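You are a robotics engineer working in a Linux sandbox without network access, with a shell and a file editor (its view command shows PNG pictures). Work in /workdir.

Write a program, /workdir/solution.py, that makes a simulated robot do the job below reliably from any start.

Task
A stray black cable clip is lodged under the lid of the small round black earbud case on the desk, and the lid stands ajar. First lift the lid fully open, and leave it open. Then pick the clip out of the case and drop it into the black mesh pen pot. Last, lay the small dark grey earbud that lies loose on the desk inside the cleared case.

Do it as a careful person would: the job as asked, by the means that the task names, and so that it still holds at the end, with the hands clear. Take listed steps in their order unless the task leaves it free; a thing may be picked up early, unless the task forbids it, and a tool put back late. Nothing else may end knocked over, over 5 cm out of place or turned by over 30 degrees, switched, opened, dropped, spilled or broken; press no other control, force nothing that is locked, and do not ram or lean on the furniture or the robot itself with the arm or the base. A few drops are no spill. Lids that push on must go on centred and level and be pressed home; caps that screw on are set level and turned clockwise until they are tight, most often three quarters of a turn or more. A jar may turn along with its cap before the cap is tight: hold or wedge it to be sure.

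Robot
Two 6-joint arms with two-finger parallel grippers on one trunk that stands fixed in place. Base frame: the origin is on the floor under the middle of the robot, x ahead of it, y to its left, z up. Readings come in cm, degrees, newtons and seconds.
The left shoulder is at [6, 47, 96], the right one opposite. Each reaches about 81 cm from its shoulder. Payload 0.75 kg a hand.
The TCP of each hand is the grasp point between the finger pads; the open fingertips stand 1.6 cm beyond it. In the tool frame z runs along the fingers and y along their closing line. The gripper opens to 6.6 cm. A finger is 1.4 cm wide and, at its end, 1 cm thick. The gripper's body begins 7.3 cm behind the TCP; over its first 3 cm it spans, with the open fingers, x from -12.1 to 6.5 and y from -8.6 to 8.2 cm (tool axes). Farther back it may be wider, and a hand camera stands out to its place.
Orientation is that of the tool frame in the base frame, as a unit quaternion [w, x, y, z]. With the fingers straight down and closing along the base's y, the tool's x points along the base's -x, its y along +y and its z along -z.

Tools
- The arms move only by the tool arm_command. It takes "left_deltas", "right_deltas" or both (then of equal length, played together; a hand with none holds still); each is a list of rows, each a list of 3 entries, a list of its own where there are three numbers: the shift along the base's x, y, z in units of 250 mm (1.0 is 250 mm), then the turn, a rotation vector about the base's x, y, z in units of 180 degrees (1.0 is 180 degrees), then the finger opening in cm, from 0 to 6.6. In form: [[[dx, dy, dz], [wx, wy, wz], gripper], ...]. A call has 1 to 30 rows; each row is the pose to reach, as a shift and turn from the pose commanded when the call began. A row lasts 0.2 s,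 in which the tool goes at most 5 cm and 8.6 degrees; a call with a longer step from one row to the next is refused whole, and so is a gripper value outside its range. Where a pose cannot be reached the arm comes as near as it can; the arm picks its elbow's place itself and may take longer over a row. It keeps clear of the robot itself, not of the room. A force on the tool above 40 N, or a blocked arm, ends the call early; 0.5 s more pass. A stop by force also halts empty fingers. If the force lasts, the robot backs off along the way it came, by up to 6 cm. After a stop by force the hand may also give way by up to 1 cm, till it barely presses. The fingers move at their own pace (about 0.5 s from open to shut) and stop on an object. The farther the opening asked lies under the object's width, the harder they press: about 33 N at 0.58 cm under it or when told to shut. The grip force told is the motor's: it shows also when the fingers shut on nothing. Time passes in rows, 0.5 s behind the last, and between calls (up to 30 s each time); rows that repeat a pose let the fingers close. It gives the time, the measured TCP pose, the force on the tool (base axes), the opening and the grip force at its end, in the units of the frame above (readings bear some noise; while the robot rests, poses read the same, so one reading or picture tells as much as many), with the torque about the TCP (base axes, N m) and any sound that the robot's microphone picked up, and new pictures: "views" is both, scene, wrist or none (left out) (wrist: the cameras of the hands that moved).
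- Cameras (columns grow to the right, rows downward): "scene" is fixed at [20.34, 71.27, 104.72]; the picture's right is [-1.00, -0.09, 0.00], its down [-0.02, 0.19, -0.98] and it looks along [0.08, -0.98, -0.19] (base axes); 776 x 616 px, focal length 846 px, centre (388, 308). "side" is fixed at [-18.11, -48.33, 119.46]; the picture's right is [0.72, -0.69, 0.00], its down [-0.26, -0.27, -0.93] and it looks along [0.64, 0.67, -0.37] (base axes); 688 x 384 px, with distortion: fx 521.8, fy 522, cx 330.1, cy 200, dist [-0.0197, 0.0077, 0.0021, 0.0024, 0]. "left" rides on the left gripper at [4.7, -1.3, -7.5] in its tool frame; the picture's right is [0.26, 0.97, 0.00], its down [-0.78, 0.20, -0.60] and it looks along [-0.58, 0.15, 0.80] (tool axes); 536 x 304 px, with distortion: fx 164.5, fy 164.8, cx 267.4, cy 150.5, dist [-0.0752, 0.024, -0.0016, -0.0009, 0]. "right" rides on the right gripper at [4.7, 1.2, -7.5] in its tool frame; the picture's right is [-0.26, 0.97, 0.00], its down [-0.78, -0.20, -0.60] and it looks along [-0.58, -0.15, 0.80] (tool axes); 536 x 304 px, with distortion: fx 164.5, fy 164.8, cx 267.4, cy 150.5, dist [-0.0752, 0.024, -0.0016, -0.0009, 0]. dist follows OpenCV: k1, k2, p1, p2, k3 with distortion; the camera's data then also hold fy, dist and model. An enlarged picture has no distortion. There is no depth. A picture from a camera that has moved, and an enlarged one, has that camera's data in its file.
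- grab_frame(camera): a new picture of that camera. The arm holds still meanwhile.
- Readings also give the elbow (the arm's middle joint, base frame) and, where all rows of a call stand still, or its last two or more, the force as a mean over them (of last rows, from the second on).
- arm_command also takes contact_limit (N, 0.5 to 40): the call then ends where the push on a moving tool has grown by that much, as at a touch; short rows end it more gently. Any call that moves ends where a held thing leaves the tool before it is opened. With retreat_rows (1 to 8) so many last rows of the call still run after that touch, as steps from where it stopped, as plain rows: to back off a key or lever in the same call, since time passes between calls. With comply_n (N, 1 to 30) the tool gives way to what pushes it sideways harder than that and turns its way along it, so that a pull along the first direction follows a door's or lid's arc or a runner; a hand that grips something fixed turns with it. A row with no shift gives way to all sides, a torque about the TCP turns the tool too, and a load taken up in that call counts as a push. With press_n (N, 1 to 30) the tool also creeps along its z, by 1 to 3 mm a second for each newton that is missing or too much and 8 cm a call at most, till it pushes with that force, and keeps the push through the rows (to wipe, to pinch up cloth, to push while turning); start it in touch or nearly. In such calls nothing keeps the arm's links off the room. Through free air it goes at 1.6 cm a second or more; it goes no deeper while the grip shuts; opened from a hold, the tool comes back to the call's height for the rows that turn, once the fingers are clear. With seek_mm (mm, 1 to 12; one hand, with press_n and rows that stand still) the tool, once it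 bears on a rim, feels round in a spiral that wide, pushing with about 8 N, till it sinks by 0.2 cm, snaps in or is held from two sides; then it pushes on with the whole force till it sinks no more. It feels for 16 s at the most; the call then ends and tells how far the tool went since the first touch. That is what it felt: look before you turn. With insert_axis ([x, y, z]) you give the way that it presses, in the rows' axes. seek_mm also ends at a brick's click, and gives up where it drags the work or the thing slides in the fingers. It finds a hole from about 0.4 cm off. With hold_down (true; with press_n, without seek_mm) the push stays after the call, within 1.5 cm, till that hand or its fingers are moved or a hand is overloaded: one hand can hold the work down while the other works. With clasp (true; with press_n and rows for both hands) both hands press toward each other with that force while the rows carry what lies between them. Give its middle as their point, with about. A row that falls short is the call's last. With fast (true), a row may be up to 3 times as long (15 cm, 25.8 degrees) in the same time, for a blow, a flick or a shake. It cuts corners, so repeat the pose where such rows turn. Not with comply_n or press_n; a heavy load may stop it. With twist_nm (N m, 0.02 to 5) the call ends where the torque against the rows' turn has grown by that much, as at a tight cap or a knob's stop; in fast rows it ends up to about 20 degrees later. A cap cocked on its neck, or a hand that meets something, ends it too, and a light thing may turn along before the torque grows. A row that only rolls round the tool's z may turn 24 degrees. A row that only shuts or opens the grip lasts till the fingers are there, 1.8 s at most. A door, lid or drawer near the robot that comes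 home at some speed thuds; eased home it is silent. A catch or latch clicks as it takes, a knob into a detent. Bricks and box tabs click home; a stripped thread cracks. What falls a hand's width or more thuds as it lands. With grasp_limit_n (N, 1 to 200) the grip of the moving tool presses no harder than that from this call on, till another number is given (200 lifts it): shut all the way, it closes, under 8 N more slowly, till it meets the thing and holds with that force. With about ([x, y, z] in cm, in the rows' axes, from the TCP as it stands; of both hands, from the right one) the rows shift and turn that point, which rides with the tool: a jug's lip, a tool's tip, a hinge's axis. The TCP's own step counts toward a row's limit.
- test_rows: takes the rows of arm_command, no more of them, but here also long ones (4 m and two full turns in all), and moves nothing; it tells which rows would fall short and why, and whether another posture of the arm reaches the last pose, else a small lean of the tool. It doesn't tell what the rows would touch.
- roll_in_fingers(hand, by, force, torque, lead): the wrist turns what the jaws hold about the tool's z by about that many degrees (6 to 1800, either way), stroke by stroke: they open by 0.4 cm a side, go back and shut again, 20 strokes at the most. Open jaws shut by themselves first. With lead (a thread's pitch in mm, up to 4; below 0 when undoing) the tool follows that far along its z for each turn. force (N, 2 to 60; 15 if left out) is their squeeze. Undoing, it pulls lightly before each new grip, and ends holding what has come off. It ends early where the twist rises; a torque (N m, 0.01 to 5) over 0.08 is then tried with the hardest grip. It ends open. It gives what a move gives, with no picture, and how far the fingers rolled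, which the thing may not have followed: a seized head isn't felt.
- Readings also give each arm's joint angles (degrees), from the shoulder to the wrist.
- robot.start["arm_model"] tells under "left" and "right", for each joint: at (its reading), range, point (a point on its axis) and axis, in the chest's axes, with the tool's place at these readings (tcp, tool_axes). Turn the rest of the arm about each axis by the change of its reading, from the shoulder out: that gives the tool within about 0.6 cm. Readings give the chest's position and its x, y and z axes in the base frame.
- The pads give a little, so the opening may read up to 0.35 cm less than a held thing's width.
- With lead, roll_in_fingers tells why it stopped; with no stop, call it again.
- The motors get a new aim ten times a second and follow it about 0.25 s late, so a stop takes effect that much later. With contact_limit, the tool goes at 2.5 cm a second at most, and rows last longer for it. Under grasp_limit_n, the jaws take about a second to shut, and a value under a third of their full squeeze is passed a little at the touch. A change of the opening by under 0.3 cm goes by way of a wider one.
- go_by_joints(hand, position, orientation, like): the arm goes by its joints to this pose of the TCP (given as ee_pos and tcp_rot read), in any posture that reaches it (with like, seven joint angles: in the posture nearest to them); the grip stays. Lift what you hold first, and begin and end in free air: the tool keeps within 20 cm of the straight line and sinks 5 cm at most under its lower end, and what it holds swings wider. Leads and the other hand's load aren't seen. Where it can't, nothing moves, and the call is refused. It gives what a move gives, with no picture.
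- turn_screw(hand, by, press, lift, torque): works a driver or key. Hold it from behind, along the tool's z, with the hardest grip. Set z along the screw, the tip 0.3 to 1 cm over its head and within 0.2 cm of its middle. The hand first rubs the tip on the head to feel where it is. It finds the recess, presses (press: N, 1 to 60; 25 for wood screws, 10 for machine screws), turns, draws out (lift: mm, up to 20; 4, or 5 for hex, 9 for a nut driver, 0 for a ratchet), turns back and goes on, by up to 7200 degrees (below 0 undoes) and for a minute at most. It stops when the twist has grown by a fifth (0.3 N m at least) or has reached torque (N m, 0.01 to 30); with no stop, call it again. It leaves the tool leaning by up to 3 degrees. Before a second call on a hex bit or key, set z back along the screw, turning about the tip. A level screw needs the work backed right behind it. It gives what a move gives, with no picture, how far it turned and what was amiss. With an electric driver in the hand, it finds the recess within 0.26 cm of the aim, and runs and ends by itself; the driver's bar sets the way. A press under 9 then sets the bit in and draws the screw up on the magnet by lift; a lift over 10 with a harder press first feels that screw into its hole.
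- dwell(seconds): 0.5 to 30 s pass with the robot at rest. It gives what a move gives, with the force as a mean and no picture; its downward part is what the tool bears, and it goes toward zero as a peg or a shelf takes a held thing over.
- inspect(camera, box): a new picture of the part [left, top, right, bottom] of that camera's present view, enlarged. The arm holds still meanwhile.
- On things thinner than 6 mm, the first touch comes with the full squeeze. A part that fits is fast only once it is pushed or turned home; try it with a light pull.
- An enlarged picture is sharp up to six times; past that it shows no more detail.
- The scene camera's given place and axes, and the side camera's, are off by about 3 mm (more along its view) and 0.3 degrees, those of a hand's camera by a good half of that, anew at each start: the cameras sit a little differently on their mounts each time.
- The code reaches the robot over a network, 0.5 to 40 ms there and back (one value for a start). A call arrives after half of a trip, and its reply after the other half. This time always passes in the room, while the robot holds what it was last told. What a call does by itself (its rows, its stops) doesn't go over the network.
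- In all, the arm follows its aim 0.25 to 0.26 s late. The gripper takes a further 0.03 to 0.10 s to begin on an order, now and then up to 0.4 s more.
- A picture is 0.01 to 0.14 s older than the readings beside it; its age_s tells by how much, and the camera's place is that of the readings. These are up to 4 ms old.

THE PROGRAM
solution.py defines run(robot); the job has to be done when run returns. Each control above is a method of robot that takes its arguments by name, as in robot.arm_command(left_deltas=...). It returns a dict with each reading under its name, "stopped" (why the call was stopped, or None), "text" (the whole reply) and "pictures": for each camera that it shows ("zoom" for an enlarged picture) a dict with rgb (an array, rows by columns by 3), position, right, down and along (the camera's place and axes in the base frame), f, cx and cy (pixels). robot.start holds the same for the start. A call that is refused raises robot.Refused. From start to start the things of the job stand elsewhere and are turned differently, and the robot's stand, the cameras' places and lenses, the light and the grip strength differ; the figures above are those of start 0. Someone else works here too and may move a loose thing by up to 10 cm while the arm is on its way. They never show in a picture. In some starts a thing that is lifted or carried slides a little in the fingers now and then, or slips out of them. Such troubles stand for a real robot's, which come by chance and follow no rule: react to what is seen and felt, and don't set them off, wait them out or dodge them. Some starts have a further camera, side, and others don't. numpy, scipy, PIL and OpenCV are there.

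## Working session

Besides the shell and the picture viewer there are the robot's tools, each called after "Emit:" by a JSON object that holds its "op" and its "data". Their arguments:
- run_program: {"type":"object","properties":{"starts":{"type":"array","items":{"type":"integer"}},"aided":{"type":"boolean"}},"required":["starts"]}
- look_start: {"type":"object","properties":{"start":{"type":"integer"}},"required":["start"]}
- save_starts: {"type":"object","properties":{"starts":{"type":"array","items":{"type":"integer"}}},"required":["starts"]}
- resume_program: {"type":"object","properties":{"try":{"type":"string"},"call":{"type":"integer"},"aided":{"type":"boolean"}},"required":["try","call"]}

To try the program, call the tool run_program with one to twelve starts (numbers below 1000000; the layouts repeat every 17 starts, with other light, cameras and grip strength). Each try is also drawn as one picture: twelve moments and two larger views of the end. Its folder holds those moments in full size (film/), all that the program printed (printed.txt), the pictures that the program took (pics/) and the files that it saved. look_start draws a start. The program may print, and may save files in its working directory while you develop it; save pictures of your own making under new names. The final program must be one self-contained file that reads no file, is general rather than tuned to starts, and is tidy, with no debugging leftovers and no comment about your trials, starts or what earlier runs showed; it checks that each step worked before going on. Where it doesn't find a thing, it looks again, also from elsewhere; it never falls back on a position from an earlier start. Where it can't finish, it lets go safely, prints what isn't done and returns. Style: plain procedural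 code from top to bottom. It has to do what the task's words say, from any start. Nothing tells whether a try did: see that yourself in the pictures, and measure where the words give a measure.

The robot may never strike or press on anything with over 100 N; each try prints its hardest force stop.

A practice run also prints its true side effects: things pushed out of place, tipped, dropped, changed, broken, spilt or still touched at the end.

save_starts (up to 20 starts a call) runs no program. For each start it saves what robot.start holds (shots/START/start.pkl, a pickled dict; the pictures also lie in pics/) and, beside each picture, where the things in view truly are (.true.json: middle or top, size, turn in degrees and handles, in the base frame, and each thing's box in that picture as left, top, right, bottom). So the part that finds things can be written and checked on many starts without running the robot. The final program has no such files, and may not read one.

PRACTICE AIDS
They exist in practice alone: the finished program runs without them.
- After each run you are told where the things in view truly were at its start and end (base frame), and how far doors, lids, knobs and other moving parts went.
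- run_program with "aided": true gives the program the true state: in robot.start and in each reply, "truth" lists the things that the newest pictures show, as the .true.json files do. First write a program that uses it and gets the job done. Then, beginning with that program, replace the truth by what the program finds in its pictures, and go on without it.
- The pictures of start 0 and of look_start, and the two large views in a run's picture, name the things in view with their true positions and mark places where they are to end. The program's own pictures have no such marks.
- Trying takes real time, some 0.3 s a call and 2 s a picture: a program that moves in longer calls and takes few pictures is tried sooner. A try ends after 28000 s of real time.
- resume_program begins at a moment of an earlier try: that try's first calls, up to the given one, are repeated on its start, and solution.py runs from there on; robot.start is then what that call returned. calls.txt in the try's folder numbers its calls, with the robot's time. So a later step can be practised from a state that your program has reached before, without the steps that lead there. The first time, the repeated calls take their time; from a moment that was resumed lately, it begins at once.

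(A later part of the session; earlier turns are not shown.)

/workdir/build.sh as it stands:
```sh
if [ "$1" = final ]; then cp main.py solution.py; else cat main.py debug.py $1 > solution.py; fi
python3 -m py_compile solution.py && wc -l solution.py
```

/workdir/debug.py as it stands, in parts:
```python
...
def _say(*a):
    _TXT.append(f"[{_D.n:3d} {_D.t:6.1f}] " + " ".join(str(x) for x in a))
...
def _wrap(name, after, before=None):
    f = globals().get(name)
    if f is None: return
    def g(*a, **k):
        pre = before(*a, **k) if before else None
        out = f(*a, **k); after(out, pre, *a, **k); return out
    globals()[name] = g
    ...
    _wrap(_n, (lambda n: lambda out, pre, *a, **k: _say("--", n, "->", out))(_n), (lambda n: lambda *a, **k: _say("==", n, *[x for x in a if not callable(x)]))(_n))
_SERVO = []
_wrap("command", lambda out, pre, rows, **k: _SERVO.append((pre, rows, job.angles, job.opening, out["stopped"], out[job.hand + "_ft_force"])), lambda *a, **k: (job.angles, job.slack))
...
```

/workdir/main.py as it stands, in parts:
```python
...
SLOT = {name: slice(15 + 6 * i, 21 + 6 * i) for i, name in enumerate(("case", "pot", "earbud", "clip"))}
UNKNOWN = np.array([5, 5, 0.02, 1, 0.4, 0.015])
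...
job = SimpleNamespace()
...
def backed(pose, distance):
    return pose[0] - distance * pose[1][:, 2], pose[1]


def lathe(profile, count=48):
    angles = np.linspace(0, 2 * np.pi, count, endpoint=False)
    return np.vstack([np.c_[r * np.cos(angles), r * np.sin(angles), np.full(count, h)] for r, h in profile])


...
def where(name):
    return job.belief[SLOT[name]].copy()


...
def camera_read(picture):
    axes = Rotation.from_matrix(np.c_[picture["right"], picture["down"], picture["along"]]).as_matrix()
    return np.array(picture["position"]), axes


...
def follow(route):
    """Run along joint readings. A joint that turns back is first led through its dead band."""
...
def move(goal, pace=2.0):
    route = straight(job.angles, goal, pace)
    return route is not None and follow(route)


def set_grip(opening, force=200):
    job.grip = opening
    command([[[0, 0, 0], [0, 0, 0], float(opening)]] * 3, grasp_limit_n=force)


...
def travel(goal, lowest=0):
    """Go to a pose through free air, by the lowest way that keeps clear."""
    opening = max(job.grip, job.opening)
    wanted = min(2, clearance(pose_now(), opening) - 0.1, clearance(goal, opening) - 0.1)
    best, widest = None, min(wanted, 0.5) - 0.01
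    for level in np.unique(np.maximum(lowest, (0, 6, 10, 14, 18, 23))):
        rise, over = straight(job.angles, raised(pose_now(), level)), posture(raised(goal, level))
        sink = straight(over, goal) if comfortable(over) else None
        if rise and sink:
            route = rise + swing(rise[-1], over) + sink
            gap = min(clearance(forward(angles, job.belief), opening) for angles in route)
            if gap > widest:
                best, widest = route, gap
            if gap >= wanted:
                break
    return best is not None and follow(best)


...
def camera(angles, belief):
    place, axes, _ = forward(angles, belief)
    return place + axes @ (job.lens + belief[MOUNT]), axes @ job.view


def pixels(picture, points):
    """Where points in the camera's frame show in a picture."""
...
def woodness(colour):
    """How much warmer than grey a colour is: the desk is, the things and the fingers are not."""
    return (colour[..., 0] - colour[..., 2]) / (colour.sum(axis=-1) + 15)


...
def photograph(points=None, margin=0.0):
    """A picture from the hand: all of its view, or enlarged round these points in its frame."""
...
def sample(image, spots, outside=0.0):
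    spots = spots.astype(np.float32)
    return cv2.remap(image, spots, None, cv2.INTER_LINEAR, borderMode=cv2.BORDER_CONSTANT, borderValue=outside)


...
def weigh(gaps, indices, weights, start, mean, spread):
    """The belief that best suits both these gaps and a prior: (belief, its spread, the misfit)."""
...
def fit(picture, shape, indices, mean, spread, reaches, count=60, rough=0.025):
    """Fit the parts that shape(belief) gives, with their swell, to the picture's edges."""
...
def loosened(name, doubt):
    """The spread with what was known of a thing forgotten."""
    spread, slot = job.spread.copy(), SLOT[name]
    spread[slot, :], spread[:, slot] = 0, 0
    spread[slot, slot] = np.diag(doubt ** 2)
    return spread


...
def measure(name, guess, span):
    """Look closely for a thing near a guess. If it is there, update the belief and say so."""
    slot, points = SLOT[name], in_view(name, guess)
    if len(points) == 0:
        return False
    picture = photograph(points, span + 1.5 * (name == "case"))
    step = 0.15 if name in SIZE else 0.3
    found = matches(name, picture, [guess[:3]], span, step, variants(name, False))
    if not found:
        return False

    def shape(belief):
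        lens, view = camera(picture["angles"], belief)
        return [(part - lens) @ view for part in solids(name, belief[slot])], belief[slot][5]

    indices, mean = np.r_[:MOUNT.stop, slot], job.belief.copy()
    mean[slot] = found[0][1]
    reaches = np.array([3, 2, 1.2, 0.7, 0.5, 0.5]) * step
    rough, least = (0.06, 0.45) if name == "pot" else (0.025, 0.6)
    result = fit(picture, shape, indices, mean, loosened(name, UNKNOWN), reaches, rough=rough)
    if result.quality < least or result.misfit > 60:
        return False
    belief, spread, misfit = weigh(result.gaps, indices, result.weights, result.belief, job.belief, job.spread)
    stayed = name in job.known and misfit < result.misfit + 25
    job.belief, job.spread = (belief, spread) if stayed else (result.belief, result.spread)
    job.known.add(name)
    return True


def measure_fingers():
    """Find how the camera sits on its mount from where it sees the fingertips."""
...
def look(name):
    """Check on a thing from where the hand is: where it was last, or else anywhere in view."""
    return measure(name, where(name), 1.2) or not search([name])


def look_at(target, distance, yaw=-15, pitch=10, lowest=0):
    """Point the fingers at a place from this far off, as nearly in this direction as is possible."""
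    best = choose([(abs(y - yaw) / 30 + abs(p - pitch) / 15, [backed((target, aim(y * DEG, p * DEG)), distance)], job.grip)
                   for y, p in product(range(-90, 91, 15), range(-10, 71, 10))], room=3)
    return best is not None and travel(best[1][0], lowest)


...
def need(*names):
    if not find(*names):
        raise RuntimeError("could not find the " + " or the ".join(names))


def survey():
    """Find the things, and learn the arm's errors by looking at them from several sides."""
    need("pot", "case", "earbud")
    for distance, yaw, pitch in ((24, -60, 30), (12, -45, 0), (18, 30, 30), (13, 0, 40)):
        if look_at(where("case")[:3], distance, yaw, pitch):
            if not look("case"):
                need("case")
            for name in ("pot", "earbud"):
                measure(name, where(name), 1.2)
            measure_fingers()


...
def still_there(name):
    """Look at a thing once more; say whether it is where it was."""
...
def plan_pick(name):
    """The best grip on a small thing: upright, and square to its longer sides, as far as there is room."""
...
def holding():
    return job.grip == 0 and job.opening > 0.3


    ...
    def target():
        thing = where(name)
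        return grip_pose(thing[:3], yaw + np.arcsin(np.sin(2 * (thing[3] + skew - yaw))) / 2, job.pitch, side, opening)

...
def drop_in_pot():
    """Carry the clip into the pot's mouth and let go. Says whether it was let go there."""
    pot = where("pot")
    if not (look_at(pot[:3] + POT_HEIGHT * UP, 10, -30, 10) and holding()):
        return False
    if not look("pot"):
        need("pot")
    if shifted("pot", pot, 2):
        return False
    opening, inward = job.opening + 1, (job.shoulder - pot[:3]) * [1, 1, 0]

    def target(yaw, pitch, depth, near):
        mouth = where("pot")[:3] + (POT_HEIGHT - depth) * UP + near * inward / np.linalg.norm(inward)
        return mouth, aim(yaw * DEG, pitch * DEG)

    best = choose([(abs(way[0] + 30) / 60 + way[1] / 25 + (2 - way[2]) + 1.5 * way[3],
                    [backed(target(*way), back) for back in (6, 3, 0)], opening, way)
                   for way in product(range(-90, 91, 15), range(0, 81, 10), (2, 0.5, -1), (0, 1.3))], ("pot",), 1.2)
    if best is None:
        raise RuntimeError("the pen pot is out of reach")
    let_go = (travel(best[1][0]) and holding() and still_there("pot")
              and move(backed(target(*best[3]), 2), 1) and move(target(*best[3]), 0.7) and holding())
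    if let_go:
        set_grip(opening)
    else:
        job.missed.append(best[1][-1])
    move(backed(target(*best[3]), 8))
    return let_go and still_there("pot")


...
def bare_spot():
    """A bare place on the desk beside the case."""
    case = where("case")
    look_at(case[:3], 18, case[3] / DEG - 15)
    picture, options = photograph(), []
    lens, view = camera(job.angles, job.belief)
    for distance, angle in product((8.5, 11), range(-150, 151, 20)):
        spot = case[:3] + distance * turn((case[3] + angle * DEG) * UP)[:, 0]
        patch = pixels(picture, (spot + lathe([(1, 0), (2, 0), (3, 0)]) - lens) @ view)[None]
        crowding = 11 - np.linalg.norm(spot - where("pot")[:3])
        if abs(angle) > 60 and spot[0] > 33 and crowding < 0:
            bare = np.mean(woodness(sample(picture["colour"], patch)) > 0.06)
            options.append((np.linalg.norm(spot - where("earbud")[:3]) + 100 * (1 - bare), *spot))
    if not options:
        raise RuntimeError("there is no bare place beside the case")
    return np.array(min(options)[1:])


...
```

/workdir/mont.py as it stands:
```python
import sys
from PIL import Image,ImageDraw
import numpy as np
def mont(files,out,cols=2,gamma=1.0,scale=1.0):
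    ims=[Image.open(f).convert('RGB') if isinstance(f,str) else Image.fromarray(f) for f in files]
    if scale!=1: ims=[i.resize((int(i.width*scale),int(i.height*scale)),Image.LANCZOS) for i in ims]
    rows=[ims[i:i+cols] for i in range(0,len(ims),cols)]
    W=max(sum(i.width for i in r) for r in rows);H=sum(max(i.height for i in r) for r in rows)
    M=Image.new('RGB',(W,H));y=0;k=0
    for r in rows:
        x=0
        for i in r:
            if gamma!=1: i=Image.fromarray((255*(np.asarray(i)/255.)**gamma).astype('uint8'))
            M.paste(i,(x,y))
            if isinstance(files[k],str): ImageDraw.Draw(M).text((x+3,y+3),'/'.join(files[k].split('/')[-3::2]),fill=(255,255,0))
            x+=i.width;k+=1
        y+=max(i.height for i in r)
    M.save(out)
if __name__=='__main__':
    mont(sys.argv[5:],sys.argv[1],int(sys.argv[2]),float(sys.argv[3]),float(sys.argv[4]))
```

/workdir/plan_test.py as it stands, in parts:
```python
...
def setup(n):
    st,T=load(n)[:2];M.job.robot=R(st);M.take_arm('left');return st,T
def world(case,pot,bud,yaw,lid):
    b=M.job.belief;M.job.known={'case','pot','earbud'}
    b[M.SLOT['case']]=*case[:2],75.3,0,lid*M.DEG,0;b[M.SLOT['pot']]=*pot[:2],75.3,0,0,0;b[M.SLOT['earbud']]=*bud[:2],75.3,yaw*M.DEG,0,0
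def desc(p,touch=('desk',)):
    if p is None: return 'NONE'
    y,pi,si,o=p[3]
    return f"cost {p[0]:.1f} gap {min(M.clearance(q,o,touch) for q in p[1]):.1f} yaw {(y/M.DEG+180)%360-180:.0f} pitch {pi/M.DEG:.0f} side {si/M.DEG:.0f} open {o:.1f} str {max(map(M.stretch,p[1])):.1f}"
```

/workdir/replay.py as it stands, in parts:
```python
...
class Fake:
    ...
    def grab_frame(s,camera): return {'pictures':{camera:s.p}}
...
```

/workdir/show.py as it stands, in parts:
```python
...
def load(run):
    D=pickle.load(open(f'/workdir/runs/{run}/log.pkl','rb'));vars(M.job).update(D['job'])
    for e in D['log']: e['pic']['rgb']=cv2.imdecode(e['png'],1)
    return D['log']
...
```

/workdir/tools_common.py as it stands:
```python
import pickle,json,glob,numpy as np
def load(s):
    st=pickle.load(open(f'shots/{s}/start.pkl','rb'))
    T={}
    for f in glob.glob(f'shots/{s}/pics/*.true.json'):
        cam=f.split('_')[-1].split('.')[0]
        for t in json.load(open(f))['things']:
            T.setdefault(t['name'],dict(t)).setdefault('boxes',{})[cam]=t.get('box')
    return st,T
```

```bash
cd /workdir; grep "pot" runs/014_start11/log.txt | cut -c1-170 | head -24; sed -n '/\[ 5[0-9] /p' runs/014_start8/log.txt | cut -c1-200 | head -16;  sed -n '/\[ 5[3-9] /p;/\[ 6[01] /p' runs/014_start15/log.txt | cut -c1-200 | head -14; python3 show.py 014_start11 "name=='pot'"
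```

```text
[  3    5.8] == find pot case earbud
[  3    5.8] == search ('pot', 'case', 'earbud')
[  5    5.8] measure pot no score 0.10 q 0.44 misfit 1/1 at [47.13 16.88]
[  5    5.8] measure pot out of view
[  5    5.8] measure pot out of view
[  6    5.8] measure pot no score -0.12 q 0.16 misfit 4/4 at [48.77 37.15]
[  8    5.8] -- search -> ['pot']
[  9   14.2] == search ['pot']
[ 10   14.2] measure pot out of view
[ 11   14.2] measure pot OK score 0.07 q 0.48 misfit 6/810731 [60.98 -8.87 75.3   7.73  0.    0.  ] err [10.38 -4.97] off [-0.27  0.16 -0.12  2.02 -0.74 -0.85] sh [0.01 0
[ 14   20.4] measure pot no score -0.43 q 0.17 misfit 4/4 at [60.66 -8.82]
[ 19   25.7] measure pot no score -0.46 q 0.12 misfit 4/4 at [61.06 -8.65]
[ 25   35.0] measure pot no score -0.04 q 0.25 misfit 3/3 at [60.41 -9.16]
[ 29   39.8] measure pot no score -1.00 q -1.00 misfit -1/-1 at [60.48 -9.2 ]
[ 46   69.4] spot case clip True 0.69 [45.44 15.45 76.1 ] -3 err [-0.26 -0.25] yaw -91.0
[ 51   81.1] spot case clip True 0.66 [45.29 15.51 76.1 ] -3 err [-0.41 -0.19] yaw -91.0
[ 54   83.8] spot case clip True 0.64 [45.34 15.61 76.1 ] -3 err [-0.36 -0.09] yaw -91.0
[ 60   94.2] == drop_in_pot
[ 63  106.8] measure pot no score -0.25 q 0.14 misfit 3/3 at [60.62 -9.02]
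[ 63  106.8] == search ['pot']
[ 65  106.8] measure pot no score -0.19 q 0.25 misfit 6/6 at [ 61.55 -25.18]
[ 66  106.8] measure pot no score -0.00 q 0.27 misfit 9/9 at [ 57.47 -10.36]
[ 67  106.8] measure pot no score 0.11 q 0.18 misfit 1/1 at [64.82  8.82]
[ 67  106.8] -- search -> ['pot']
[ 50   82.7] spot case clip True 0.58 [44.9  21.87 76.1 ] -1 err [-0.7  -0.13] yaw -90.0
[ 51   85.4] move True to [44.47 21.87 79.8 ] miss [0.01 0.25 0.  ] rot 0.5 F [1.7, -2.9, 5.8] open 2.39 stretch 43.9
[ 52   85.4] measure case OK score 0.73 q 0.97 misfit 4/4 [ 45.03  21.99  75.3   -0.36 100.08  -0.03] err [-0.57 -0.01] yaw 0.0 lid 100.0 off [ 0.61 -0.38  0.1  -1.72  0.64 -0.43] sh [-0.33 -0.34 -0.1
[ 53   85.4] spot case clip True 0.55 [44.91 21.86 76.1 ] -1 err [-0.69 -0.14] yaw -90.0
[ 54   88.2] move True to [44.69 21.87 78.11] miss [ 0.09  0.12 -0.04] rot 0.5 F [-10.2, 7.4, 4.7] open 2.39 stretch 44.2
[ 55   89.5] move True to [44.8  21.87 77.22] miss [ 0.23 -0.08  0.19] rot 0.6 F [-3.3, 3.4, 6.2] open 2.39 stretch 44.2
[ 56   90.9] move True to [44.87 21.87 76.68] miss [ 0.13 -0.17  0.13] rot 0.6 F [2.1, -1.3, 5.9] open 2.39 stretch 44.1
[ 57   92.0] move True to [44.91 21.86 76.33] miss [-0.02 -0.07  0.06] rot 0.3 F [1.8, -0.5, 8.3] open 2.38 stretch 44.1
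[ 58   94.0]    TRUTH moved earbud case [45.6, 22.0, 75.9] -> [46.4, 21.9, 75.9] yaw -90.0 -91.0 tilt 0
[ 58   94.0] grip 0 -> 1.04 13.6
[ 59   96.3]    TRUTH moved cable clip [45.4, 22.0, 76.4] -> [44.5, 22.3, 79.3] yaw -91.0 -91.0 tilt 2
[ 59   96.3] move True to [44.41 21.82 79.75] miss [-0.52  0.23 -0.58] rot 1.2 F [2.6, -1.4, -8.7] open 1.04 stretch 43.9
[ 59   96.3] -- pick -> True
[ 59   96.3] == drop_in_pot
[ 53   84.4] move True to [40.08 19.78 79.68] miss [-0.25  0.13 -0.15] rot 0.7 F [-1.9, 2.5, 4.0] open 2.4 stretch 43.9
[ 54   84.4] measure case OK score 0.69 q 0.94 misfit 3/4 [ 40.24  20.1   75.3   -0.82 100.03  -0.01] err [-0.36 -0.2 ] yaw 0.0 lid 100.0 off [-0.2  -0.68 -0.27  0.19  2.24 -1.6 ] sh [ 0.03  0.01 -0.2
[ 55   84.4] spot case clip True 0.62 [40.06 19.75 76.1 ] -0 err [-0.54 -0.55] yaw -90.0
[ 56   87.0] move True to [40.06 19.75 77.98] miss [-0.12 -0.15  0.16] rot 0.1 F [0.5, 0.1, 5.4] open 2.4 stretch 43.8
[ 57   88.5] move True to [40.06 19.75 77.08] miss [ 0.05 -0.11  0.01] rot 0.3 F [1.1, -2.3, 5.3] open 2.4 stretch 43.7
[ 58   89.7] move True to [40.06 19.75 76.53] miss [ 0.02  0.03 -0.11] rot 0.3 F [-0.2, -0.6, 5.6] open 2.4 stretch 43.6
[ 59   90.6] move True to [40.06 19.75 76.18] miss [-0.05  0.09 -0.04] rot 0.2 F [-5.5, 3.9, 4.8] open 2.4 stretch 43.6
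[ 60   92.4]    TRUTH moved earbud case [40.6, 20.3, 75.9] -> [39.9, 20.3, 75.9] yaw -90.0 -91.0 tilt 0
[ 60   92.4] grip 0 -> 1.03 13.6
[ 61   94.7]    TRUTH moved cable clip [40.5, 20.3, 76.4] -> [40.4, 20.4, 79.5] yaw -90.0 -91.0 tilt 1
[ 61   94.7] move True to [40.06 19.84 79.62] miss [-0.14  0.09 -0.32] rot 0.5 F [0.3, -2.1, -9.7] open 1.03 stretch 43.9
[ 61   94.7] -- pick -> True
[ 61   94.7] == drop_in_pot
24
```

View /tmp/a.png

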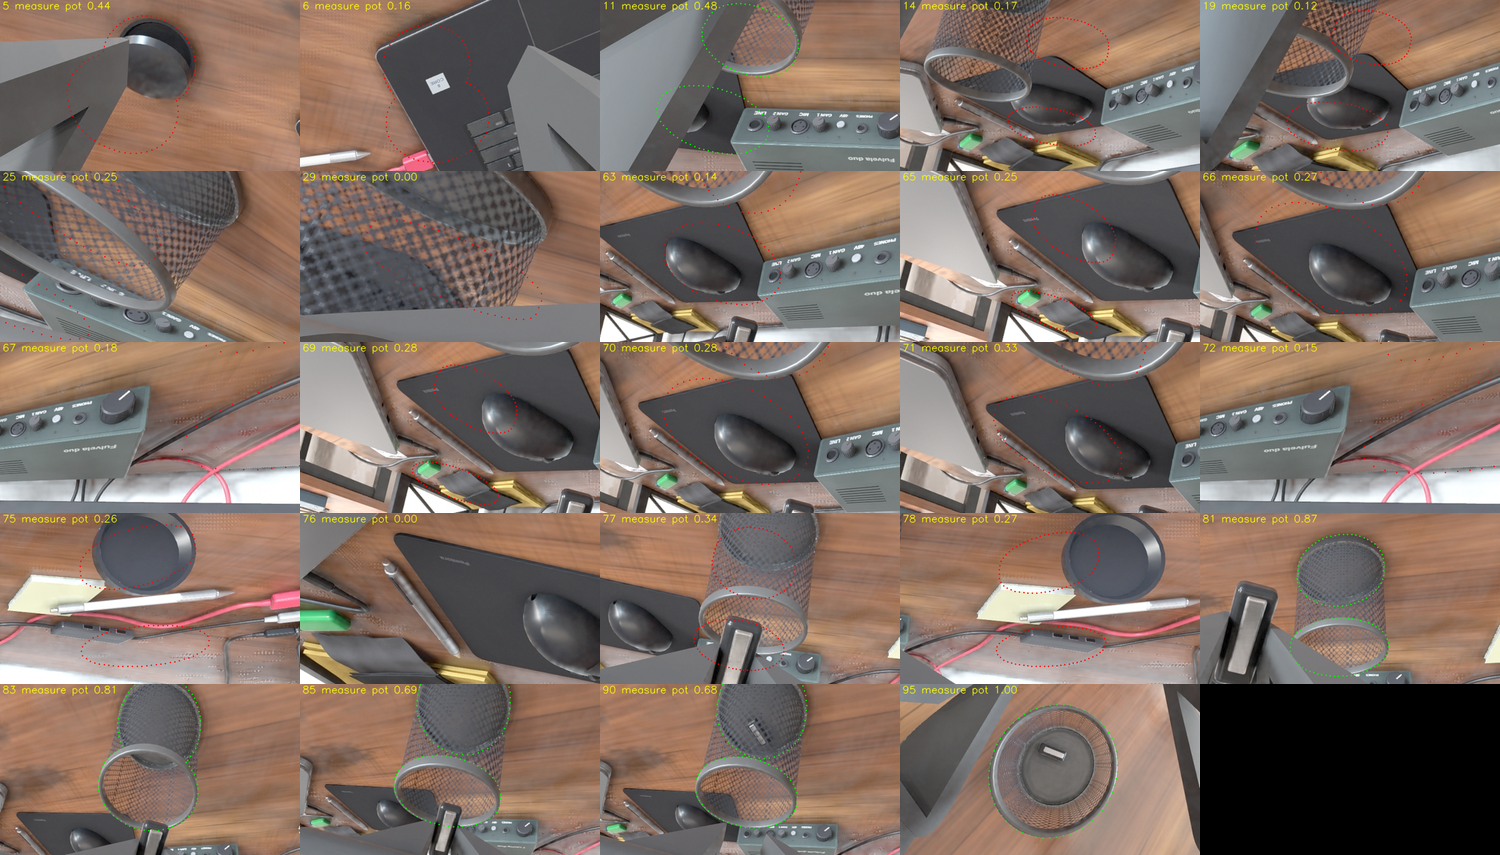

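```bash
cd /workdir; cat > /tmp/x.py <<'E'
import sys;sys.path.insert(0,'.')
import glob,pickle,numpy as np, main as M
N={"case": "earbud case", "pot": "pen pot", "earbud": "left earbud", "clip": "cable clip"}
R={}
for f in sorted(glob.glob('runs/01[1-4]*/log.pkl')):
    D=pickle.load(open(f,'rb'))
    for e in D['log']:
        if e['kind']!='measure' or e['fitted'] is None or N[e['name']] not in e['truth']: continue
        err=np.linalg.norm(e['fitted'][M.SLOT[e['name']]][:2]-e['truth'][N[e['name']]]['centre'][:2])
        R.setdefault((e['name'],err<2.6),[]).append((round(e['quality'],2),f[5:-8],e['n']))
for k,v in sorted(R.items()):
    v.sort(); q=[x[0] for x in v]
    print(k,len(v),np.percentile(q,[0,5,25,50,75,95,100]).round(2)); print('   ',[(float(a),b[1:3]+'_'+b[9:],c) for a,b,c in (v[:14] if k[1] else v[-8:])])
E
python3 < /tmp/x.py; sed -n '/\[ 8[6-9] /p' runs/014_start13/log.txt | cut -c1-170; sed -n '/\[11[01] /p;/\[10[89] /p' runs/014_start11/log.txt | cut -c1-170;  sed -n '/\[1[23][0-9] /p' runs/014_start2/log.txt | cut -c1-170 | head -24
```

```text
('case', np.False_) 11 [0.25 0.25 0.26 0.32 0.46 0.74 0.95]
    [(0.27, '12_10', 8), (0.28, '13_4', 154), (0.32, '13_4', 132), (0.37, '13_4', 125), (0.41, '12_3', 7), (0.51, '12_3', 6), (0.53, '12_10', 6), (0.95, '14_12', 6)]
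('case', np.True_) 251 [0.75 0.84 0.91 0.95 0.97 1.   1.  ]
    [(0.75, '14_12', 10), (0.79, '13_14', 117), (0.81, '13_4', 137), (0.81, '13_4', 145), (0.81, '14_12', 15), (0.83, '12_0', 22), (0.83, '13_4', 127), (0.83, '13_4', 149), (0.83, '13_7', 53), (0.83, '14_11', 33), (0.83, '14_12', 82), (0.83, '14_13', 26), (0.83, '14_15', 29), (0.84, '13_4', 120)]
('earbud', np.False_) 40 [0.17 0.2  0.25 0.33 0.42 0.47 1.  ]
    [(0.45, '12_0', 75), (0.45, '13_14', 8), (0.45, '14_2', 104), (0.47, '13_14', 9), (0.47, '14_15', 7), (0.47, '14_2', 102), (0.48, '12_0', 76), (1.0, '14_12', 7)]
('earbud', np.True_) 130 [0.38 0.92 1.   1.   1.   1.   1.  ]
    [(0.38, '13_14', 29), (0.52, '13_4', 28), (0.52, '14_4', 28), (0.62, '13_7', 13), (0.72, '13_7', 28), (0.82, '13_7', 42), (0.88, '14_12', 24), (0.97, '13_7', 33), (0.97, '14_16', 25), (0.97, '14_6', 24), (0.98, '13_7', 40), (0.98, '14_15', 80), (1.0, '11_5', 8), (1.0, '11_5', 14)]
('pot', np.False_) 26 [0.08 0.12 0.17 0.27 0.34 0.68 0.82]
    [(0.33, '14_11', 71), (0.34, '12_1', 5), (0.34, '14_11', 77), (0.44, '14_11', 5), (0.44, '14_16', 5), (0.48, '14_11', 11), (0.75, '14_12', 5), (0.82, '14_2', 5)]
('pot', np.True_) 110 [0.3  0.42 0.8  0.9  0.97 1.   1.  ]
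    [(0.3, '13_4', 27), (0.32, '11_5', 59), (0.35, '14_4', 27), (0.39, '11_5', 61), (0.4, '14_2', 66), (0.42, '11_5', 63), (0.43, '12_0', 11), (0.52, '14_15', 30), (0.52, '14_2', 76), (0.55, '14_2', 81), (0.58, '14_2', 74), (0.59, '11_5', 68), (0.61, '14_2', 64), (0.63, '14_2', 25)]
[ 86  152.6]    TRUTH moved left earbud [33.5, 15.4, 75.7] -> [32.8, 15.3, 78.8] yaw 136.0 136.0 tilt 1
[ 86  152.6] move True to [33.41 15.05 78.84] miss [-0.32  0.19 -0.33] rot 0.9 F [-0.1, 0.1, -9.1] open 1.53 stretch 42.7
[ 86  152.6] -- pick -> True
[ 86  152.6] == lay
[ 86  152.6] choose ('cost 0.1 gap 1.05', (2.43, [0.0, 0.13962634015954636, 0, 2.43]))
[ 87  157.3]    TRUTH moved left earbud [32.8, 15.3, 78.8] -> [38.9, 16.9, 83.5] yaw 136.0 90.0 tilt 0
[ 87  157.3] travel True to [39.25 16.57 83.23] miss [ 0.07 -0.    0.08] rot 0.4 F [-0.2, -0.5, -7.4] open 1.53 stretch 43.7 q [ 44.  24. 100.  -6.  51.  48.]
[ 88  157.3] measure case OK score 0.06 q 0.86 misfit 2/45 [ 41.4   16.09  75.31  -0.91 100.51   0.  ] err [ 0.3  -0.41] yaw 1.0 lid 100.0 off [ 0.56 -0.49 -1.13 -0.84  0
[ 88  157.3] -- lay -> None
[ 88  157.3] == lay
[ 88  157.3] choose ('cost 0.9 gap 1.08', (2.43, [-0.5235987755982988, 0.2792526803190927, 0, 2.43]))
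[ 89  161.6]    TRUTH moved left earbud [38.9, 16.9, 83.5] -> [39.4, 17.6, 83.3] yaw 90.0 60.0 tilt 8
[ 89  161.6] travel True to [39.92 16.94 83.21] miss [-0.03  0.03 -0.02] rot 0.2 F [10.1, -10.0, -4.7] open 1.53 stretch 40.3 q [ 43.  19. 109.  -5.  36.  17.]
[108  173.4]    TRUTH moved left earbud [35.1, 3.6, 75.7] -> [35.1, 3.6, 78.8] yaw 173.0 173.0 tilt 0
[108  173.4] move True to [35.32  3.49 78.86] miss [-0.04  0.02 -0.36] rot 0.2 F [-1.2, 1.3, -8.8] open 1.55 stretch 52.6
[108  173.4] -- pick -> True
[108  173.4] == lay
[108  173.4] choose ('cost 0.5 gap 0.89', (2.45, [0.0, 0.0, 0, 2.45]))
[109  180.1]    TRUTH moved left earbud [35.1, 3.6, 78.8] -> [44.7, 16.3, 83.8] yaw 173.0 91.0 tilt 0
[110  181.0]    TRUTH moved left earbud [44.7, 16.3, 83.8] -> [44.7, 16.0, 83.9] yaw 91.0 91.0 tilt 0
[110  181.0] travel True to [45.4  15.63 83.23] miss [ 0.06 -0.1   0.3 ] rot 0.4 F [-12.6, 12.0, 0.6] open 1.55 stretch 51.2 q [39. 36. 77. -3. 68. 41.]
[111  181.0] measure case OK score 0.04 q 0.84 misfit 2/32 [ 46.97  14.92  75.3   -2.35 100.58  -0.  ] err [ 0.77 -0.68] yaw -1.0 lid 100.0 off [ 0.   -0.58 -0.31  2.52 -
[111  181.0] -- lay -> None
[111  181.0] == lay
[111  181.0] choose ('cost 0.4 gap 0.94', (2.45, [0.0, 0.0, 0, 2.45]))
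[120  193.7]    TRUTH moved left earbud [52.5, 14.1, 78.5] -> [51.4, 15.3, 98.6] yaw 160.0 147.0 tilt 3
[121  200.3]    TRUTH moved left earbud [51.4, 15.3, 98.6] -> [47.1, 11.2, 97.8] yaw 147.0 45.0 tilt 17
[122  206.8]    TRUTH moved left earbud [47.1, 11.2, 97.8] -> [41.5, 6.9, 98.3] yaw 45.0 -80.0 tilt 14
[123  213.3]    TRUTH moved left earbud [41.5, 6.9, 98.3] -> [40.2, 5.3, 91.0] yaw -80.0 -120.0 tilt 4
[124  215.2]    TRUTH moved left earbud [40.2, 5.3, 91.0] -> [40.6, 5.1, 83.1] yaw -120.0 -120.0 tilt 4
[124  215.2] travel True to [39.31  4.76 83.23] miss [ 0.06  0.05 -0.09] rot 0.1 F [2.7, -5.7, 5.4] open 1.53 stretch 51.7 q [  52.   38.   74.   -4.   60. -162.]
[125  215.2] measure case OK score 0.44 q 0.87 misfit 14/25 [40.05  4.34 75.3  -2.4  99.99 -0.01] err [-0.55 -0.26] yaw -2.0 lid 100.0 off [ 0.12 -0.04  0.04  1.06  0.83 
[126  217.7]    TRUTH moved left earbud [40.6, 5.1, 83.1] -> [40.0, 4.7, 79.5] yaw -120.0 -120.0 tilt 4
[126  217.7] move True to [39.72  4.53 79.77] miss [-0.07 -0.04  0.1 ] rot 0.3 F [4.0, -3.9, 5.7] open 1.53 stretch 51.7
[127  217.7] measure case OK score 0.58 q 0.97 misfit 7/20 [40.04  4.35 75.3  -2.43 99.94 -0.02] err [-0.56 -0.25] yaw -2.0 lid 100.0 off [0.24 0.01 0.02 0.79 0.62 5.94] 
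[128  220.2]    TRUTH moved left earbud [40.0, 4.7, 79.5] -> [40.2, 4.7, 77.6] yaw -120.0 -120.0 tilt 4
[128  220.2] move True to [39.92  4.42 78.08] miss [-0.07  0.06 -0.18] rot 0.1 F [-13.0, 15.1, 3.5] open 1.53 stretch 51.7
[129  221.6]    TRUTH moved left earbud [40.2, 4.7, 77.6] -> [40.5, 4.6, 77.0] yaw -120.0 -120.0 tilt 4
[129  221.6] move True to [40.03  4.36 77.19] miss [0.02 0.01 0.08] rot 0.2 F [-12.6, 14.9, 3.9] open 1.53 stretch 51.8
[130  222.7]    TRUTH moved left earbud [40.5, 4.6, 77.0] -> [40.6, 4.4, 76.5] yaw -120.0 -120.0 tilt 4
[130  222.7] move True to [40.09  4.32 76.65] miss [ 0.09 -0.06  0.16] rot 0.3 F [-10.1, 12.4, 6.4] open 1.53 stretch 51.9
[131  223.8] move True to [40.14  4.3  76.3 ] miss [ 0.18 -0.25  0.39] rot 0.7 F [-6.0, 7.7, 7.9] open 1.53 stretch 52.0
[132  225.1] grip 2.43 -> 2.44 0.2
[133  227.4] move True to [39.83  4.39 79.79] miss [-0.   -0.06 -0.19] rot 0.2 F [13.6, -16.4, -7.3] open 2.44 stretch 51.8
[133  227.4] -- lay -> None
[133  227.4] == locate earbud
[134  228.8] grip 6.6 -> 6.59 0.0
[134  228.8] == check_case
[137  244.8] travel True to [38.36  4.8  86.15] miss [ 0.16 -0.11  0.36] rot 0.7 F [6.9, -8.7, -5.1] open 6.59 stretch 51.6 q [55. 34. 76. -8. 62. 38.]
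```

```bash
cd /workdir; cat plan_test.py; cat > /tmp/x.py <<'E'
import sys;sys.path.insert(0,'.')
import pickle,numpy as np
for s in range(17):
    st=pickle.load(open(f'shots/{s}/start.pkl','rb'))
    print(s,{k:(np.round(p['position']).tolist(),round(p['f'])) for k,p in st['pictures'].items() if k in('scene','side')})
E
python3 < /tmp/x.py
```

```text
import sys;sys.path.insert(0,'.')
import numpy as np,time,main as M
from tools_common import load
np.set_printoptions(precision=2,suppress=True,linewidth=200)
class R:
    def __init__(s,st): s.start=st
    def dwell(s,seconds): return s.start
def setup(n):
    st,T=load(n)[:2];M.job.robot=R(st);M.take_arm('left');return st,T
def world(case,pot,bud,yaw,lid):
    b=M.job.belief;M.job.known={'case','pot','earbud'}
    b[M.SLOT['case']]=*case[:2],75.3,0,lid*M.DEG,0;b[M.SLOT['pot']]=*pot[:2],75.3,0,0,0;b[M.SLOT['earbud']]=*bud[:2],75.3,yaw*M.DEG,0,0
def desc(p,touch=('desk',)):
    if p is None: return 'NONE'
    y,pi,si,o=p[3]
    return f"cost {p[0]:.1f} gap {min(M.clearance(q,o,touch) for q in p[1]):.1f} yaw {(y/M.DEG+180)%360-180:.0f} pitch {pi/M.DEG:.0f} side {si/M.DEG:.0f} open {o:.1f} str {max(map(M.stretch,p[1])):.1f}"
0 {'scene': ([20.0, 71.0, 105.0], 846), 'side': ([-18.0, -48.0, 119.0], 522)}
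1 {'scene': ([27.0, 77.0, 119.0], 846), 'side': ([51.0, -55.0, 110.0], 522)}
2 {'scene': ([-2.0, -37.0, 139.0], 846), 'side': ([42.0, 70.0, 109.0], 522)}
3 {'scene': ([6.0, 101.0, 125.0], 846), 'side': ([32.0, -65.0, 121.0], 522)}
4 {'scene': ([1.0, 79.0, 122.0], 846), 'side': ([41.0, -56.0, 122.0], 522)}
5 {'scene': ([-13.0, 46.0, 138.0], 846), 'side': ([48.0, 79.0, 113.0], 522)}
6 {'scene': ([18.0, -62.0, 111.0], 846), 'side': ([4.0, 68.0, 111.0], 522)}
7 {'scene': ([31.0, 84.0, 112.0], 846), 'side': ([18.0, -49.0, 112.0], 522)}
8 {'scene': ([12.0, 72.0, 113.0], 846), 'side': ([33.0, -57.0, 114.0], 522)}
9 {'scene': ([-13.0, 43.0, 140.0], 846), 'side': ([1.0, 103.0, 138.0], 522)}
10 {'scene': ([-11.0, 112.0, 124.0], 846), 'side': ([-49.0, 35.0, 129.0], 522)}
11 {'scene': ([-14.0, 42.0, 139.0], 846), 'side': ([33.0, -64.0, 113.0], 522)}
12 {'scene': ([-18.0, 51.0, 122.0], 846), 'side': ([42.0, -52.0, 120.0], 522)}
13 {'scene': ([-24.0, 38.0, 133.0], 825), 'side': ([25.0, 81.0, 108.0], 498)}
14 {'scene': ([-23.0, 33.0, 150.0], 831), 'side': ([-15.0, 113.0, 133.0], 522)}
15 {'scene': ([-15.0, 52.0, 119.0], 846), 'side': ([35.0, -89.0, 132.0], 522)}
16 {'scene': ([-32.0, 32.0, 127.0], 846), 'side': ([-4.0, 119.0, 109.0], 522)}
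```

```bash
cd /workdir; cat >> plan_test.py <<'E'
LAY=[((38.1,10),(39.7,-10.9),(31,-9.4)),((37.1,15),(30.4,-2.6),(35.2,6.1)),((40,4.5),(41,-12.1),(50.8,5.4)),((45,9.9),(37.6,-8.9),(56.7,9.7)),((44.9,15),(40.1,3.7),(52.5,14)),((45,20.3),(41.7,-11.3),(42.1,5.1)),((45,16.6),(37.6,-10.2),(56.6,13.5)),((45,17.2),(45.9,7.6),(55.2,9.9)),((45,22.1),(38.8,-0.4),(50.4,2.9)),((40,22.9),(39.7,-7.2),(50.2,6.2)),((40,28),(36.1,17.9),(28.4,17)),((45,15.8),(50.6,-3.9),(35,3.7)),((45,18),(39.6,-0.2),(47.2,9.9)),((40,16.6),(45.9,-2.4),(33.6,15.3)),((40,26),(35,8),(46.9,25.9)),((40,20.4),(41.4,-5.1),(50.2,3.6)),((40,33),(32.2,1.8),(40.6,18.5))]
E
cat > /tmp/x.py <<'E'
exec(open('plan_test.py').read())
setup(0); rng=np.random.default_rng(0); t=time.time(); n=0; bad=[]; costs=[]
for i,(c,p,b) in enumerate(LAY):
    c=np.add(c,(0.8,0))
    for k in range(12):
        a=rng.uniform(0,6.283); q=np.add(b,rng.uniform(5,10)*np.array([np.cos(a),np.sin(a)]))
        if np.linalg.norm(q-c)<6 or np.linalg.norm(q-p)<6.6 or not 28<q[0]<60: continue
        world(c,p,q,rng.uniform(0,180),100); pl=M.plan_pick('earbud'); n+=1; costs.append(pl[0] if pl else 16)
        if pl is None or pl[0]>7: print(i,q,'rel case',q-c,'rel pot',q-p,desc(pl))
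print(n,time.time()-t,np.percentile(costs,[50,75,90,95]))
E
python3 < /tmp/x.py
```

```text
0 [ 34.7  -18.22] rel case [ -4.2  -28.22] rel pot [-5.   -7.32] NONE
0 [ 30.01 -17.05] rel case [ -8.89 -27.05] rel pot [-9.69 -6.15] NONE
0 [ 33.02 -13.99] rel case [ -5.88 -23.99] rel pot [-6.68 -3.09] cost 7.9 gap 0.6 yaw -26 pitch 32 side -7 open 3.4 str 57.1
2 [57.18  2.97] rel case [16.38 -1.53] rel pot [16.18 15.07] cost 8.4 gap 0.7 yaw -41 pitch 32 side 7 open 3.4 str 56.5
2 [44.16 -1.59] rel case [ 3.36 -6.09] rel pot [ 3.16 10.51] cost 8.2 gap 0.5 yaw -101 pitch 8 side 7 open 3.4 str 57.9
2 [58.    3.29] rel case [17.2  -1.21] rel pot [17.   15.39] cost 9.6 gap 0.6 yaw -43 pitch 32 side 7 open 3.4 str 56.8
2 [43.54 -1.44] rel case [ 2.74 -5.94] rel pot [ 2.54 10.66] cost 9.3 gap 0.4 yaw 66 pitch -8 side -7 open 3.2 str 57.7
2 [52.38 -1.5 ] rel case [11.58 -6.  ] rel pot [11.38 10.6 ] cost 10.6 gap 0.4 yaw -18 pitch 32 side 0 open 3.6 str 57.7
2 [48.46 -3.97] rel case [ 7.66 -8.47] rel pot [7.46 8.13] cost 13.5 gap 0.2 yaw -39 pitch 24 side -7 open 3.4 str 57.6
2 [49.53 -4.15] rel case [ 8.73 -8.65] rel pot [8.53 7.95] cost 13.9 gap 0.3 yaw -36 pitch 24 side -7 open 3.6 str 58.4
3 [59.78  0.59] rel case [13.98 -9.31] rel pot [22.18  9.49] NONE
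3 [55.79  1.68] rel case [ 9.99 -8.22] rel pot [18.19 10.58] cost 9.3 gap 0.7 yaw -40 pitch 32 side 7 open 3.5 str 56.5
3 [55.72  4.71] rel case [ 9.92 -5.19] rel pot [18.12 13.61] cost 10.8 gap 0.4 yaw -29 pitch 24 side 7 open 3.5 str 57.6
6 [51.21 12.7 ] rel case [ 5.41 -3.9 ] rel pot [13.61 22.9 ] cost 7.3 gap 0.4 yaw 102 pitch 0 side -7 open 3.2 str 55.1
6 [54.08 18.88] rel case [8.28 2.28] rel pot [16.48 29.08] cost 8.7 gap 0.4 yaw -164 pitch 8 side 7 open 3.2 str 56.7
6 [59.27 20.92] rel case [13.47  4.32] rel pot [21.67 31.12] cost 8.3 gap 0.4 yaw -177 pitch -24 side 7 open 3.2 str 50.8
6 [59.66 19.73] rel case [13.86  3.13] rel pot [22.06 29.93] cost 10.4 gap 0.2 yaw -169 pitch -24 side 7 open 3.4 str 52.2
7 [59.99 12.29] rel case [14.19 -4.91] rel pot [14.09  4.69] NONE
7 [59.53 17.06] rel case [13.73 -0.14] rel pot [13.63  9.46] NONE
7 [53.42  2.82] rel case [  7.62 -14.38] rel pot [ 7.52 -4.78] NONE
7 [56.55  4.6 ] rel case [ 10.75 -12.6 ] rel pot [10.65 -3.  ] NONE
8 [51.85 -4.39] rel case [  6.05 -26.49] rel pot [13.05 -3.99] cost 12.7 gap 0.3 yaw -44 pitch 32 side -7 open 3.4 str 57.7
8 [52.59 -5.83] rel case [  6.79 -27.93] rel pot [13.79 -5.43] NONE
8 [52.17 -2.97] rel case [  6.37 -25.07] rel pot [13.37 -2.57] cost 9.4 gap 0.8 yaw -85 pitch 48 side 0 open 3.6 str 56.7
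8 [54.68 -6.04] rel case [  8.88 -28.14] rel pot [15.88 -5.64] NONE
12 [52.04 17.8 ] rel case [ 6.24 -0.2 ] rel pot [12.44 18.  ] NONE
15 [53.22 -2.7 ] rel case [ 12.42 -23.1 ] rel pot [11.82  2.4 ] cost 8.8 gap 1.2 yaw -82 pitch 48 side 0 open 3.5 str 56.8
15 [57.07 -3.26] rel case [ 16.27 -23.66] rel pot [15.67  1.84] cost 8.8 gap 0.6 yaw -58 pitch 48 side 0 open 3.2 str 56.8
135 55.260133028030396 [ 1.89  5.94 10.71 16.  ]
```

```bash
cd /workdir; cat tools_common.py | head -30; cat > /tmp/x.py <<'E'
exec(open('plan_test.py').read())
import cv2
for s in range(17):
    st,T=setup(s); p=np.r_[LAY[s][1],75.3]; out=[]
    for cam in ('scene','side','left','right'):
        pic=st['pictures'][cam]; lens,view=M.camera_read(pic); col=cv2.GaussianBlur(pic['rgb'].astype('float32'),(0,0),.8)
        def w(q,rs,h=0.5):
            px=M.pixels(pic,(q+M.lathe([(r,h) for r in rs],24)-lens)@view)[None]
            return M.woodness(M.sample(col,px))[0]
        if cam in('scene','side'): out.append(f"{cam} foot {np.percentile(w(p,(1,2)),[20,50,80])} ring {np.percentile(w(p,(7,9),0),[20,50,80])}")
    print(s,*out)
E
python3 < /tmp/x.py
```

```text
import pickle,json,glob,numpy as np
def load(s):
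    st=pickle.load(open(f'shots/{s}/start.pkl','rb'))
    T={}
    for f in glob.glob(f'shots/{s}/pics/*.true.json'):
        cam=f.split('_')[-1].split('.')[0]
        for t in json.load(open(f))['things']:
            T.setdefault(t['name'],dict(t)).setdefault('boxes',{})[cam]=t.get('box')
    return st,T
0 scene foot [-0.01 -0.    0.  ] ring [0.05 0.1  0.14] side foot [-0.05 -0.04 -0.04] ring [0.09 0.2  0.26]
1 scene foot [0.01 0.01 0.02] ring [0.11 0.16 0.18] side foot [0.   0.02 0.03] ring [0.   0.11 0.16]
2 scene foot [-0.05 -0.05 -0.04] ring [0.11 0.18 0.21] side foot [-0.02 -0.02 -0.02] ring [0.02 0.13 0.16]
3 scene foot [0.01 0.01 0.02] ring [0.12 0.17 0.2 ] side foot [-0.02 -0.01  0.01] ring [0.01 0.2  0.25]
4 scene foot [-0.04 -0.03 -0.01] ring [0.13 0.18 0.24] side foot [-0.04 -0.04 -0.02] ring [0.   0.05 0.21]
5 scene foot [0.01 0.01 0.02] ring [0.17 0.24 0.28] side foot [0.03 0.04 0.04] ring [0.13 0.2  0.21]
6 scene foot [0.01 0.02 0.03] ring [0.05 0.17 0.25] side foot [0.02 0.03 0.04] ring [0.1  0.16 0.22]
7 scene foot [0.01 0.02 0.03] ring [0.12 0.2  0.22] side foot [-0.02 -0.01 -0.01] ring [0.14 0.24 0.26]
8 scene foot [-0.01 -0.   -0.  ] ring [0.13 0.17 0.22] side foot [0.02 0.02 0.03] ring [0.12 0.22 0.27]
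9 scene foot [0.02 0.04 0.05] ring [0.21 0.29 0.31] side foot [0.03 0.03 0.04] ring [0.17 0.23 0.26]
10 scene foot [0.04 0.05 0.06] ring [0.14 0.25 0.29] side foot [0.02 0.03 0.04] ring [0.17 0.3  0.32]
11 scene foot [-0.01  0.    0.02] ring [0.24 0.27 0.29] side foot [0.   0.01 0.03] ring [0.09 0.25 0.28]
12 scene foot [-0.03 -0.02 -0.01] ring [0.18 0.22 0.24] side foot [-0.04 -0.04 -0.03] ring [0.   0.15 0.21]
13 scene foot [0.03 0.04 0.05] ring [0.29 0.32 0.34] side foot [0.04 0.05 0.05] ring [0.17 0.21 0.29]
14 scene foot [-0.01  0.    0.01] ring [0.22 0.24 0.26] side foot [0.02 0.02 0.03] ring [0.19 0.22 0.28]
15 scene foot [0.03 0.04 0.06] ring [0.21 0.31 0.34] side foot [-0.03 -0.02 -0.01] ring [0.15 0.21 0.24]
16 scene foot [-0.    0.01  0.02] ring [0.01 0.17 0.28] side foot [0.03 0.03 0.04] ring [0.09 0.13 0.17]
```

```bash
cd /workdir; python3 - <<'E'
s=open('main.py').read()
def rep(a,b):
    global s
    assert s.count(a)==1,(s.count(a),a)
    s=s.replace(a,b)
rep('''    rough, least = (0.06, 0.45) if name == "pot" else (0.025, 0.6)
    result = fit(picture, shape, indices, mean, loosened(name, UNKNOWN), reaches, rough=rough)
    if result.quality < least or result.misfit > 60:
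        return False
    belief, spread, misfit = weigh(result.gaps, indices, result.weights, result.belief, job.belief, job.spread)
    stayed = name in job.known and misfit < result.misfit + 25
''','''    result = fit(picture, shape, indices, mean, loosened(name, UNKNOWN), reaches, rough=0.06 if name == "pot" else 0.025)
    if result.quality < 0.45 or result.misfit > 60:
        return False
    belief, spread, misfit = weigh(result.gaps, indices, result.weights, result.belief, job.belief, job.spread)
    stayed = name in job.known and misfit < result.misfit + 25
    if result.quality < 0.65 and not stayed:
        return False
''')
rep('''    for distance, yaw, pitch in ((24, -60, 30), (12, -45, 0), (18, 30, 30), (13, 0, 40)):
        if look_at(where("case")[:3], distance, yaw, pitch):
            if not look("case"):
                need("case")
            for name in ("pot", "earbud"):
                measure(name, where(name), 1.2)
            measure_fingers()
''','''    for name, *way in (("pot", 26, -15, 10), ("case", 24, -60, 30), ("case", 12, -45, 0), ("case", 18, 30, 30),
                       ("case", 13, 0, 40)):
        if look_at(where(name)[:3], *way):
            if not look(name):
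                need(name)
            for other in sorted(job.known - {name}):
                measure(other, where(other), 1.2)
            measure_fingers()
''')
rep('''    return best is not None and follow(best)
''','''    return best is not None and follow(best) and pot_stayed()
''')
rep('''def survey():
''','''def bareness(picture, spot, radius):
    """The share of a round place on the desk that a picture shows as bare wood."""
    lens, view = camera(picture["angles"], job.belief) if "angles" in picture else camera_read(picture)
    points = (spot + lathe([(share * radius, 0.3) for share in (0.3, 0.7, 1)]) - lens) @ view
    colour = sample(cv2.blur(picture["rgb"].astype(np.float32), (3, 3)), pixels(picture, points)[None])[0]
    return np.mean((woodness(colour) > 0.09) & (points[:, 2] > 3))


def pot_stayed():
    """Whether no camera sees bare desk where the pen pot stood. Else it is found anew, lest it be knocked over."""
    if "pot" not in job.known:
        return True
    fixed = {"scene", "side"} & set(job.robot.start["pictures"])
    pictures = [photograph()] + [job.robot.grab_frame(camera=name)["pictures"][name] for name in fixed]
    if max(bareness(picture, where("pot")[:3], 2.2) for picture in pictures) < 0.6:
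        return True
    job.known.remove("pot")
    need("pot")
    return False


def survey():
''')
rep('''    picture, options = photograph(), []
    lens, view = camera(job.angles, job.belief)
''','''    picture, options = photograph(), []
''')
rep('''        patch = pixels(picture, (spot + lathe([(1, 0), (2, 0), (3, 0)]) - lens) @ view)[None]
''','')
rep('''            bare = np.mean(woodness(sample(picture["colour"], patch)) > 0.06)
            options.append((np.linalg.norm(spot - where("earbud")[:3]) + 100 * (1 - bare), *spot))
''','''            options.append((np.linalg.norm(spot - where("earbud")[:3]) - 100 * bareness(picture, spot, 3), *spot))
''')
rep('''    let_go = (travel(best[1][0]) and holding() and still_there("pot")
              and move(backed(target(*best[3]), 2), 1) and move(target(*best[3]), 0.7) and holding())
    if let_go:
        set_grip(opening)
    else:
        job.missed.append(best[1][-1])
    move(backed(target(*best[3]), 8))
''','''    if not (travel(best[1][0]) and holding() and still_there("pot")):
        job.missed.append(best[1][-1])
        return False
    let_go = move(backed(target(*best[3]), 2), 1) and move(target(*best[3]), 0.7) and holding()
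    if let_go:
        set_grip(opening)
    move(backed(target(*best[3]), 8))
''')
open('main.py','w').write(s)
d=open('debug.py').read()
d=d.replace('''_SERVO = []''','''_BARE = []
_wrap("bareness", lambda out, pre, *a, **k: _BARE.append(round(float(out), 2)))
_wrap("pot_stayed", lambda out, pre: _say("pot_stayed", out, _BARE[:3]) if not out or max(_BARE + [0]) > 0.2 else None, lambda: _BARE.clear())
_SERVO = []''')
open('debug.py','w').write(d)
E
sh build.sh; cat summ.py
```

```text
1149 solution.py
"""python3 summ.py RUNPREFIX : condensed log"""
import sys,glob,re
for d in sorted(glob.glob(f'runs/{sys.argv[1]}*')):
    print('#####',d)
    held=False
    for l in open(d+'/log.txt'):
        l=re.sub(r' off \[.*','',l.rstrip());l=l.replace('np.float64','');l=re.sub(r'(\.\d\d)\d+',r'\1',l)
        keep=False
        if 'grip 0 ->' in l: held=float(l.split('->')[1].split()[0])>.3; keep=held or 'lid' not in last
        elif ' grip ' in l: held=False
        if 'TRUTH' in l:
            a,b=[eval(x) for x in re.findall(r'\[[-\d., ]+\]',l[12:])[:2]]
            dist=sum((p-q)**2 for p,q in zip(a,b))**.5
            keep=dist>.7 and not (held and ('clip' in l or 'left earbud' in l) and b[2]>76.9)
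        elif '==' in l: last=l; keep=not any(k in l for k in ('search','check_case','survey','open_lid','remove_clip','stow'))
        elif any(k in l for k in ('STOPPED','REFUSED','Error','travel False','move False','choose','real time','TEXT','spot')): keep=True
        elif 'measure' in l and ' no ' in l and 'search' not in last: keep=True
        elif 'travel True' in l or 'move True' in l:
            m=[float(x) for x in re.search(r'miss \[([^\]]*)\]',l).group(1).split()];F=eval(re.search(r'F (\[[^\]]*\])',l).group(1))
            keep=max(map(abs,m))>(.8 if 'travel' in l else .55) or sum(f*f for f in F)**.5>31
        if keep: print(l[:170])
```

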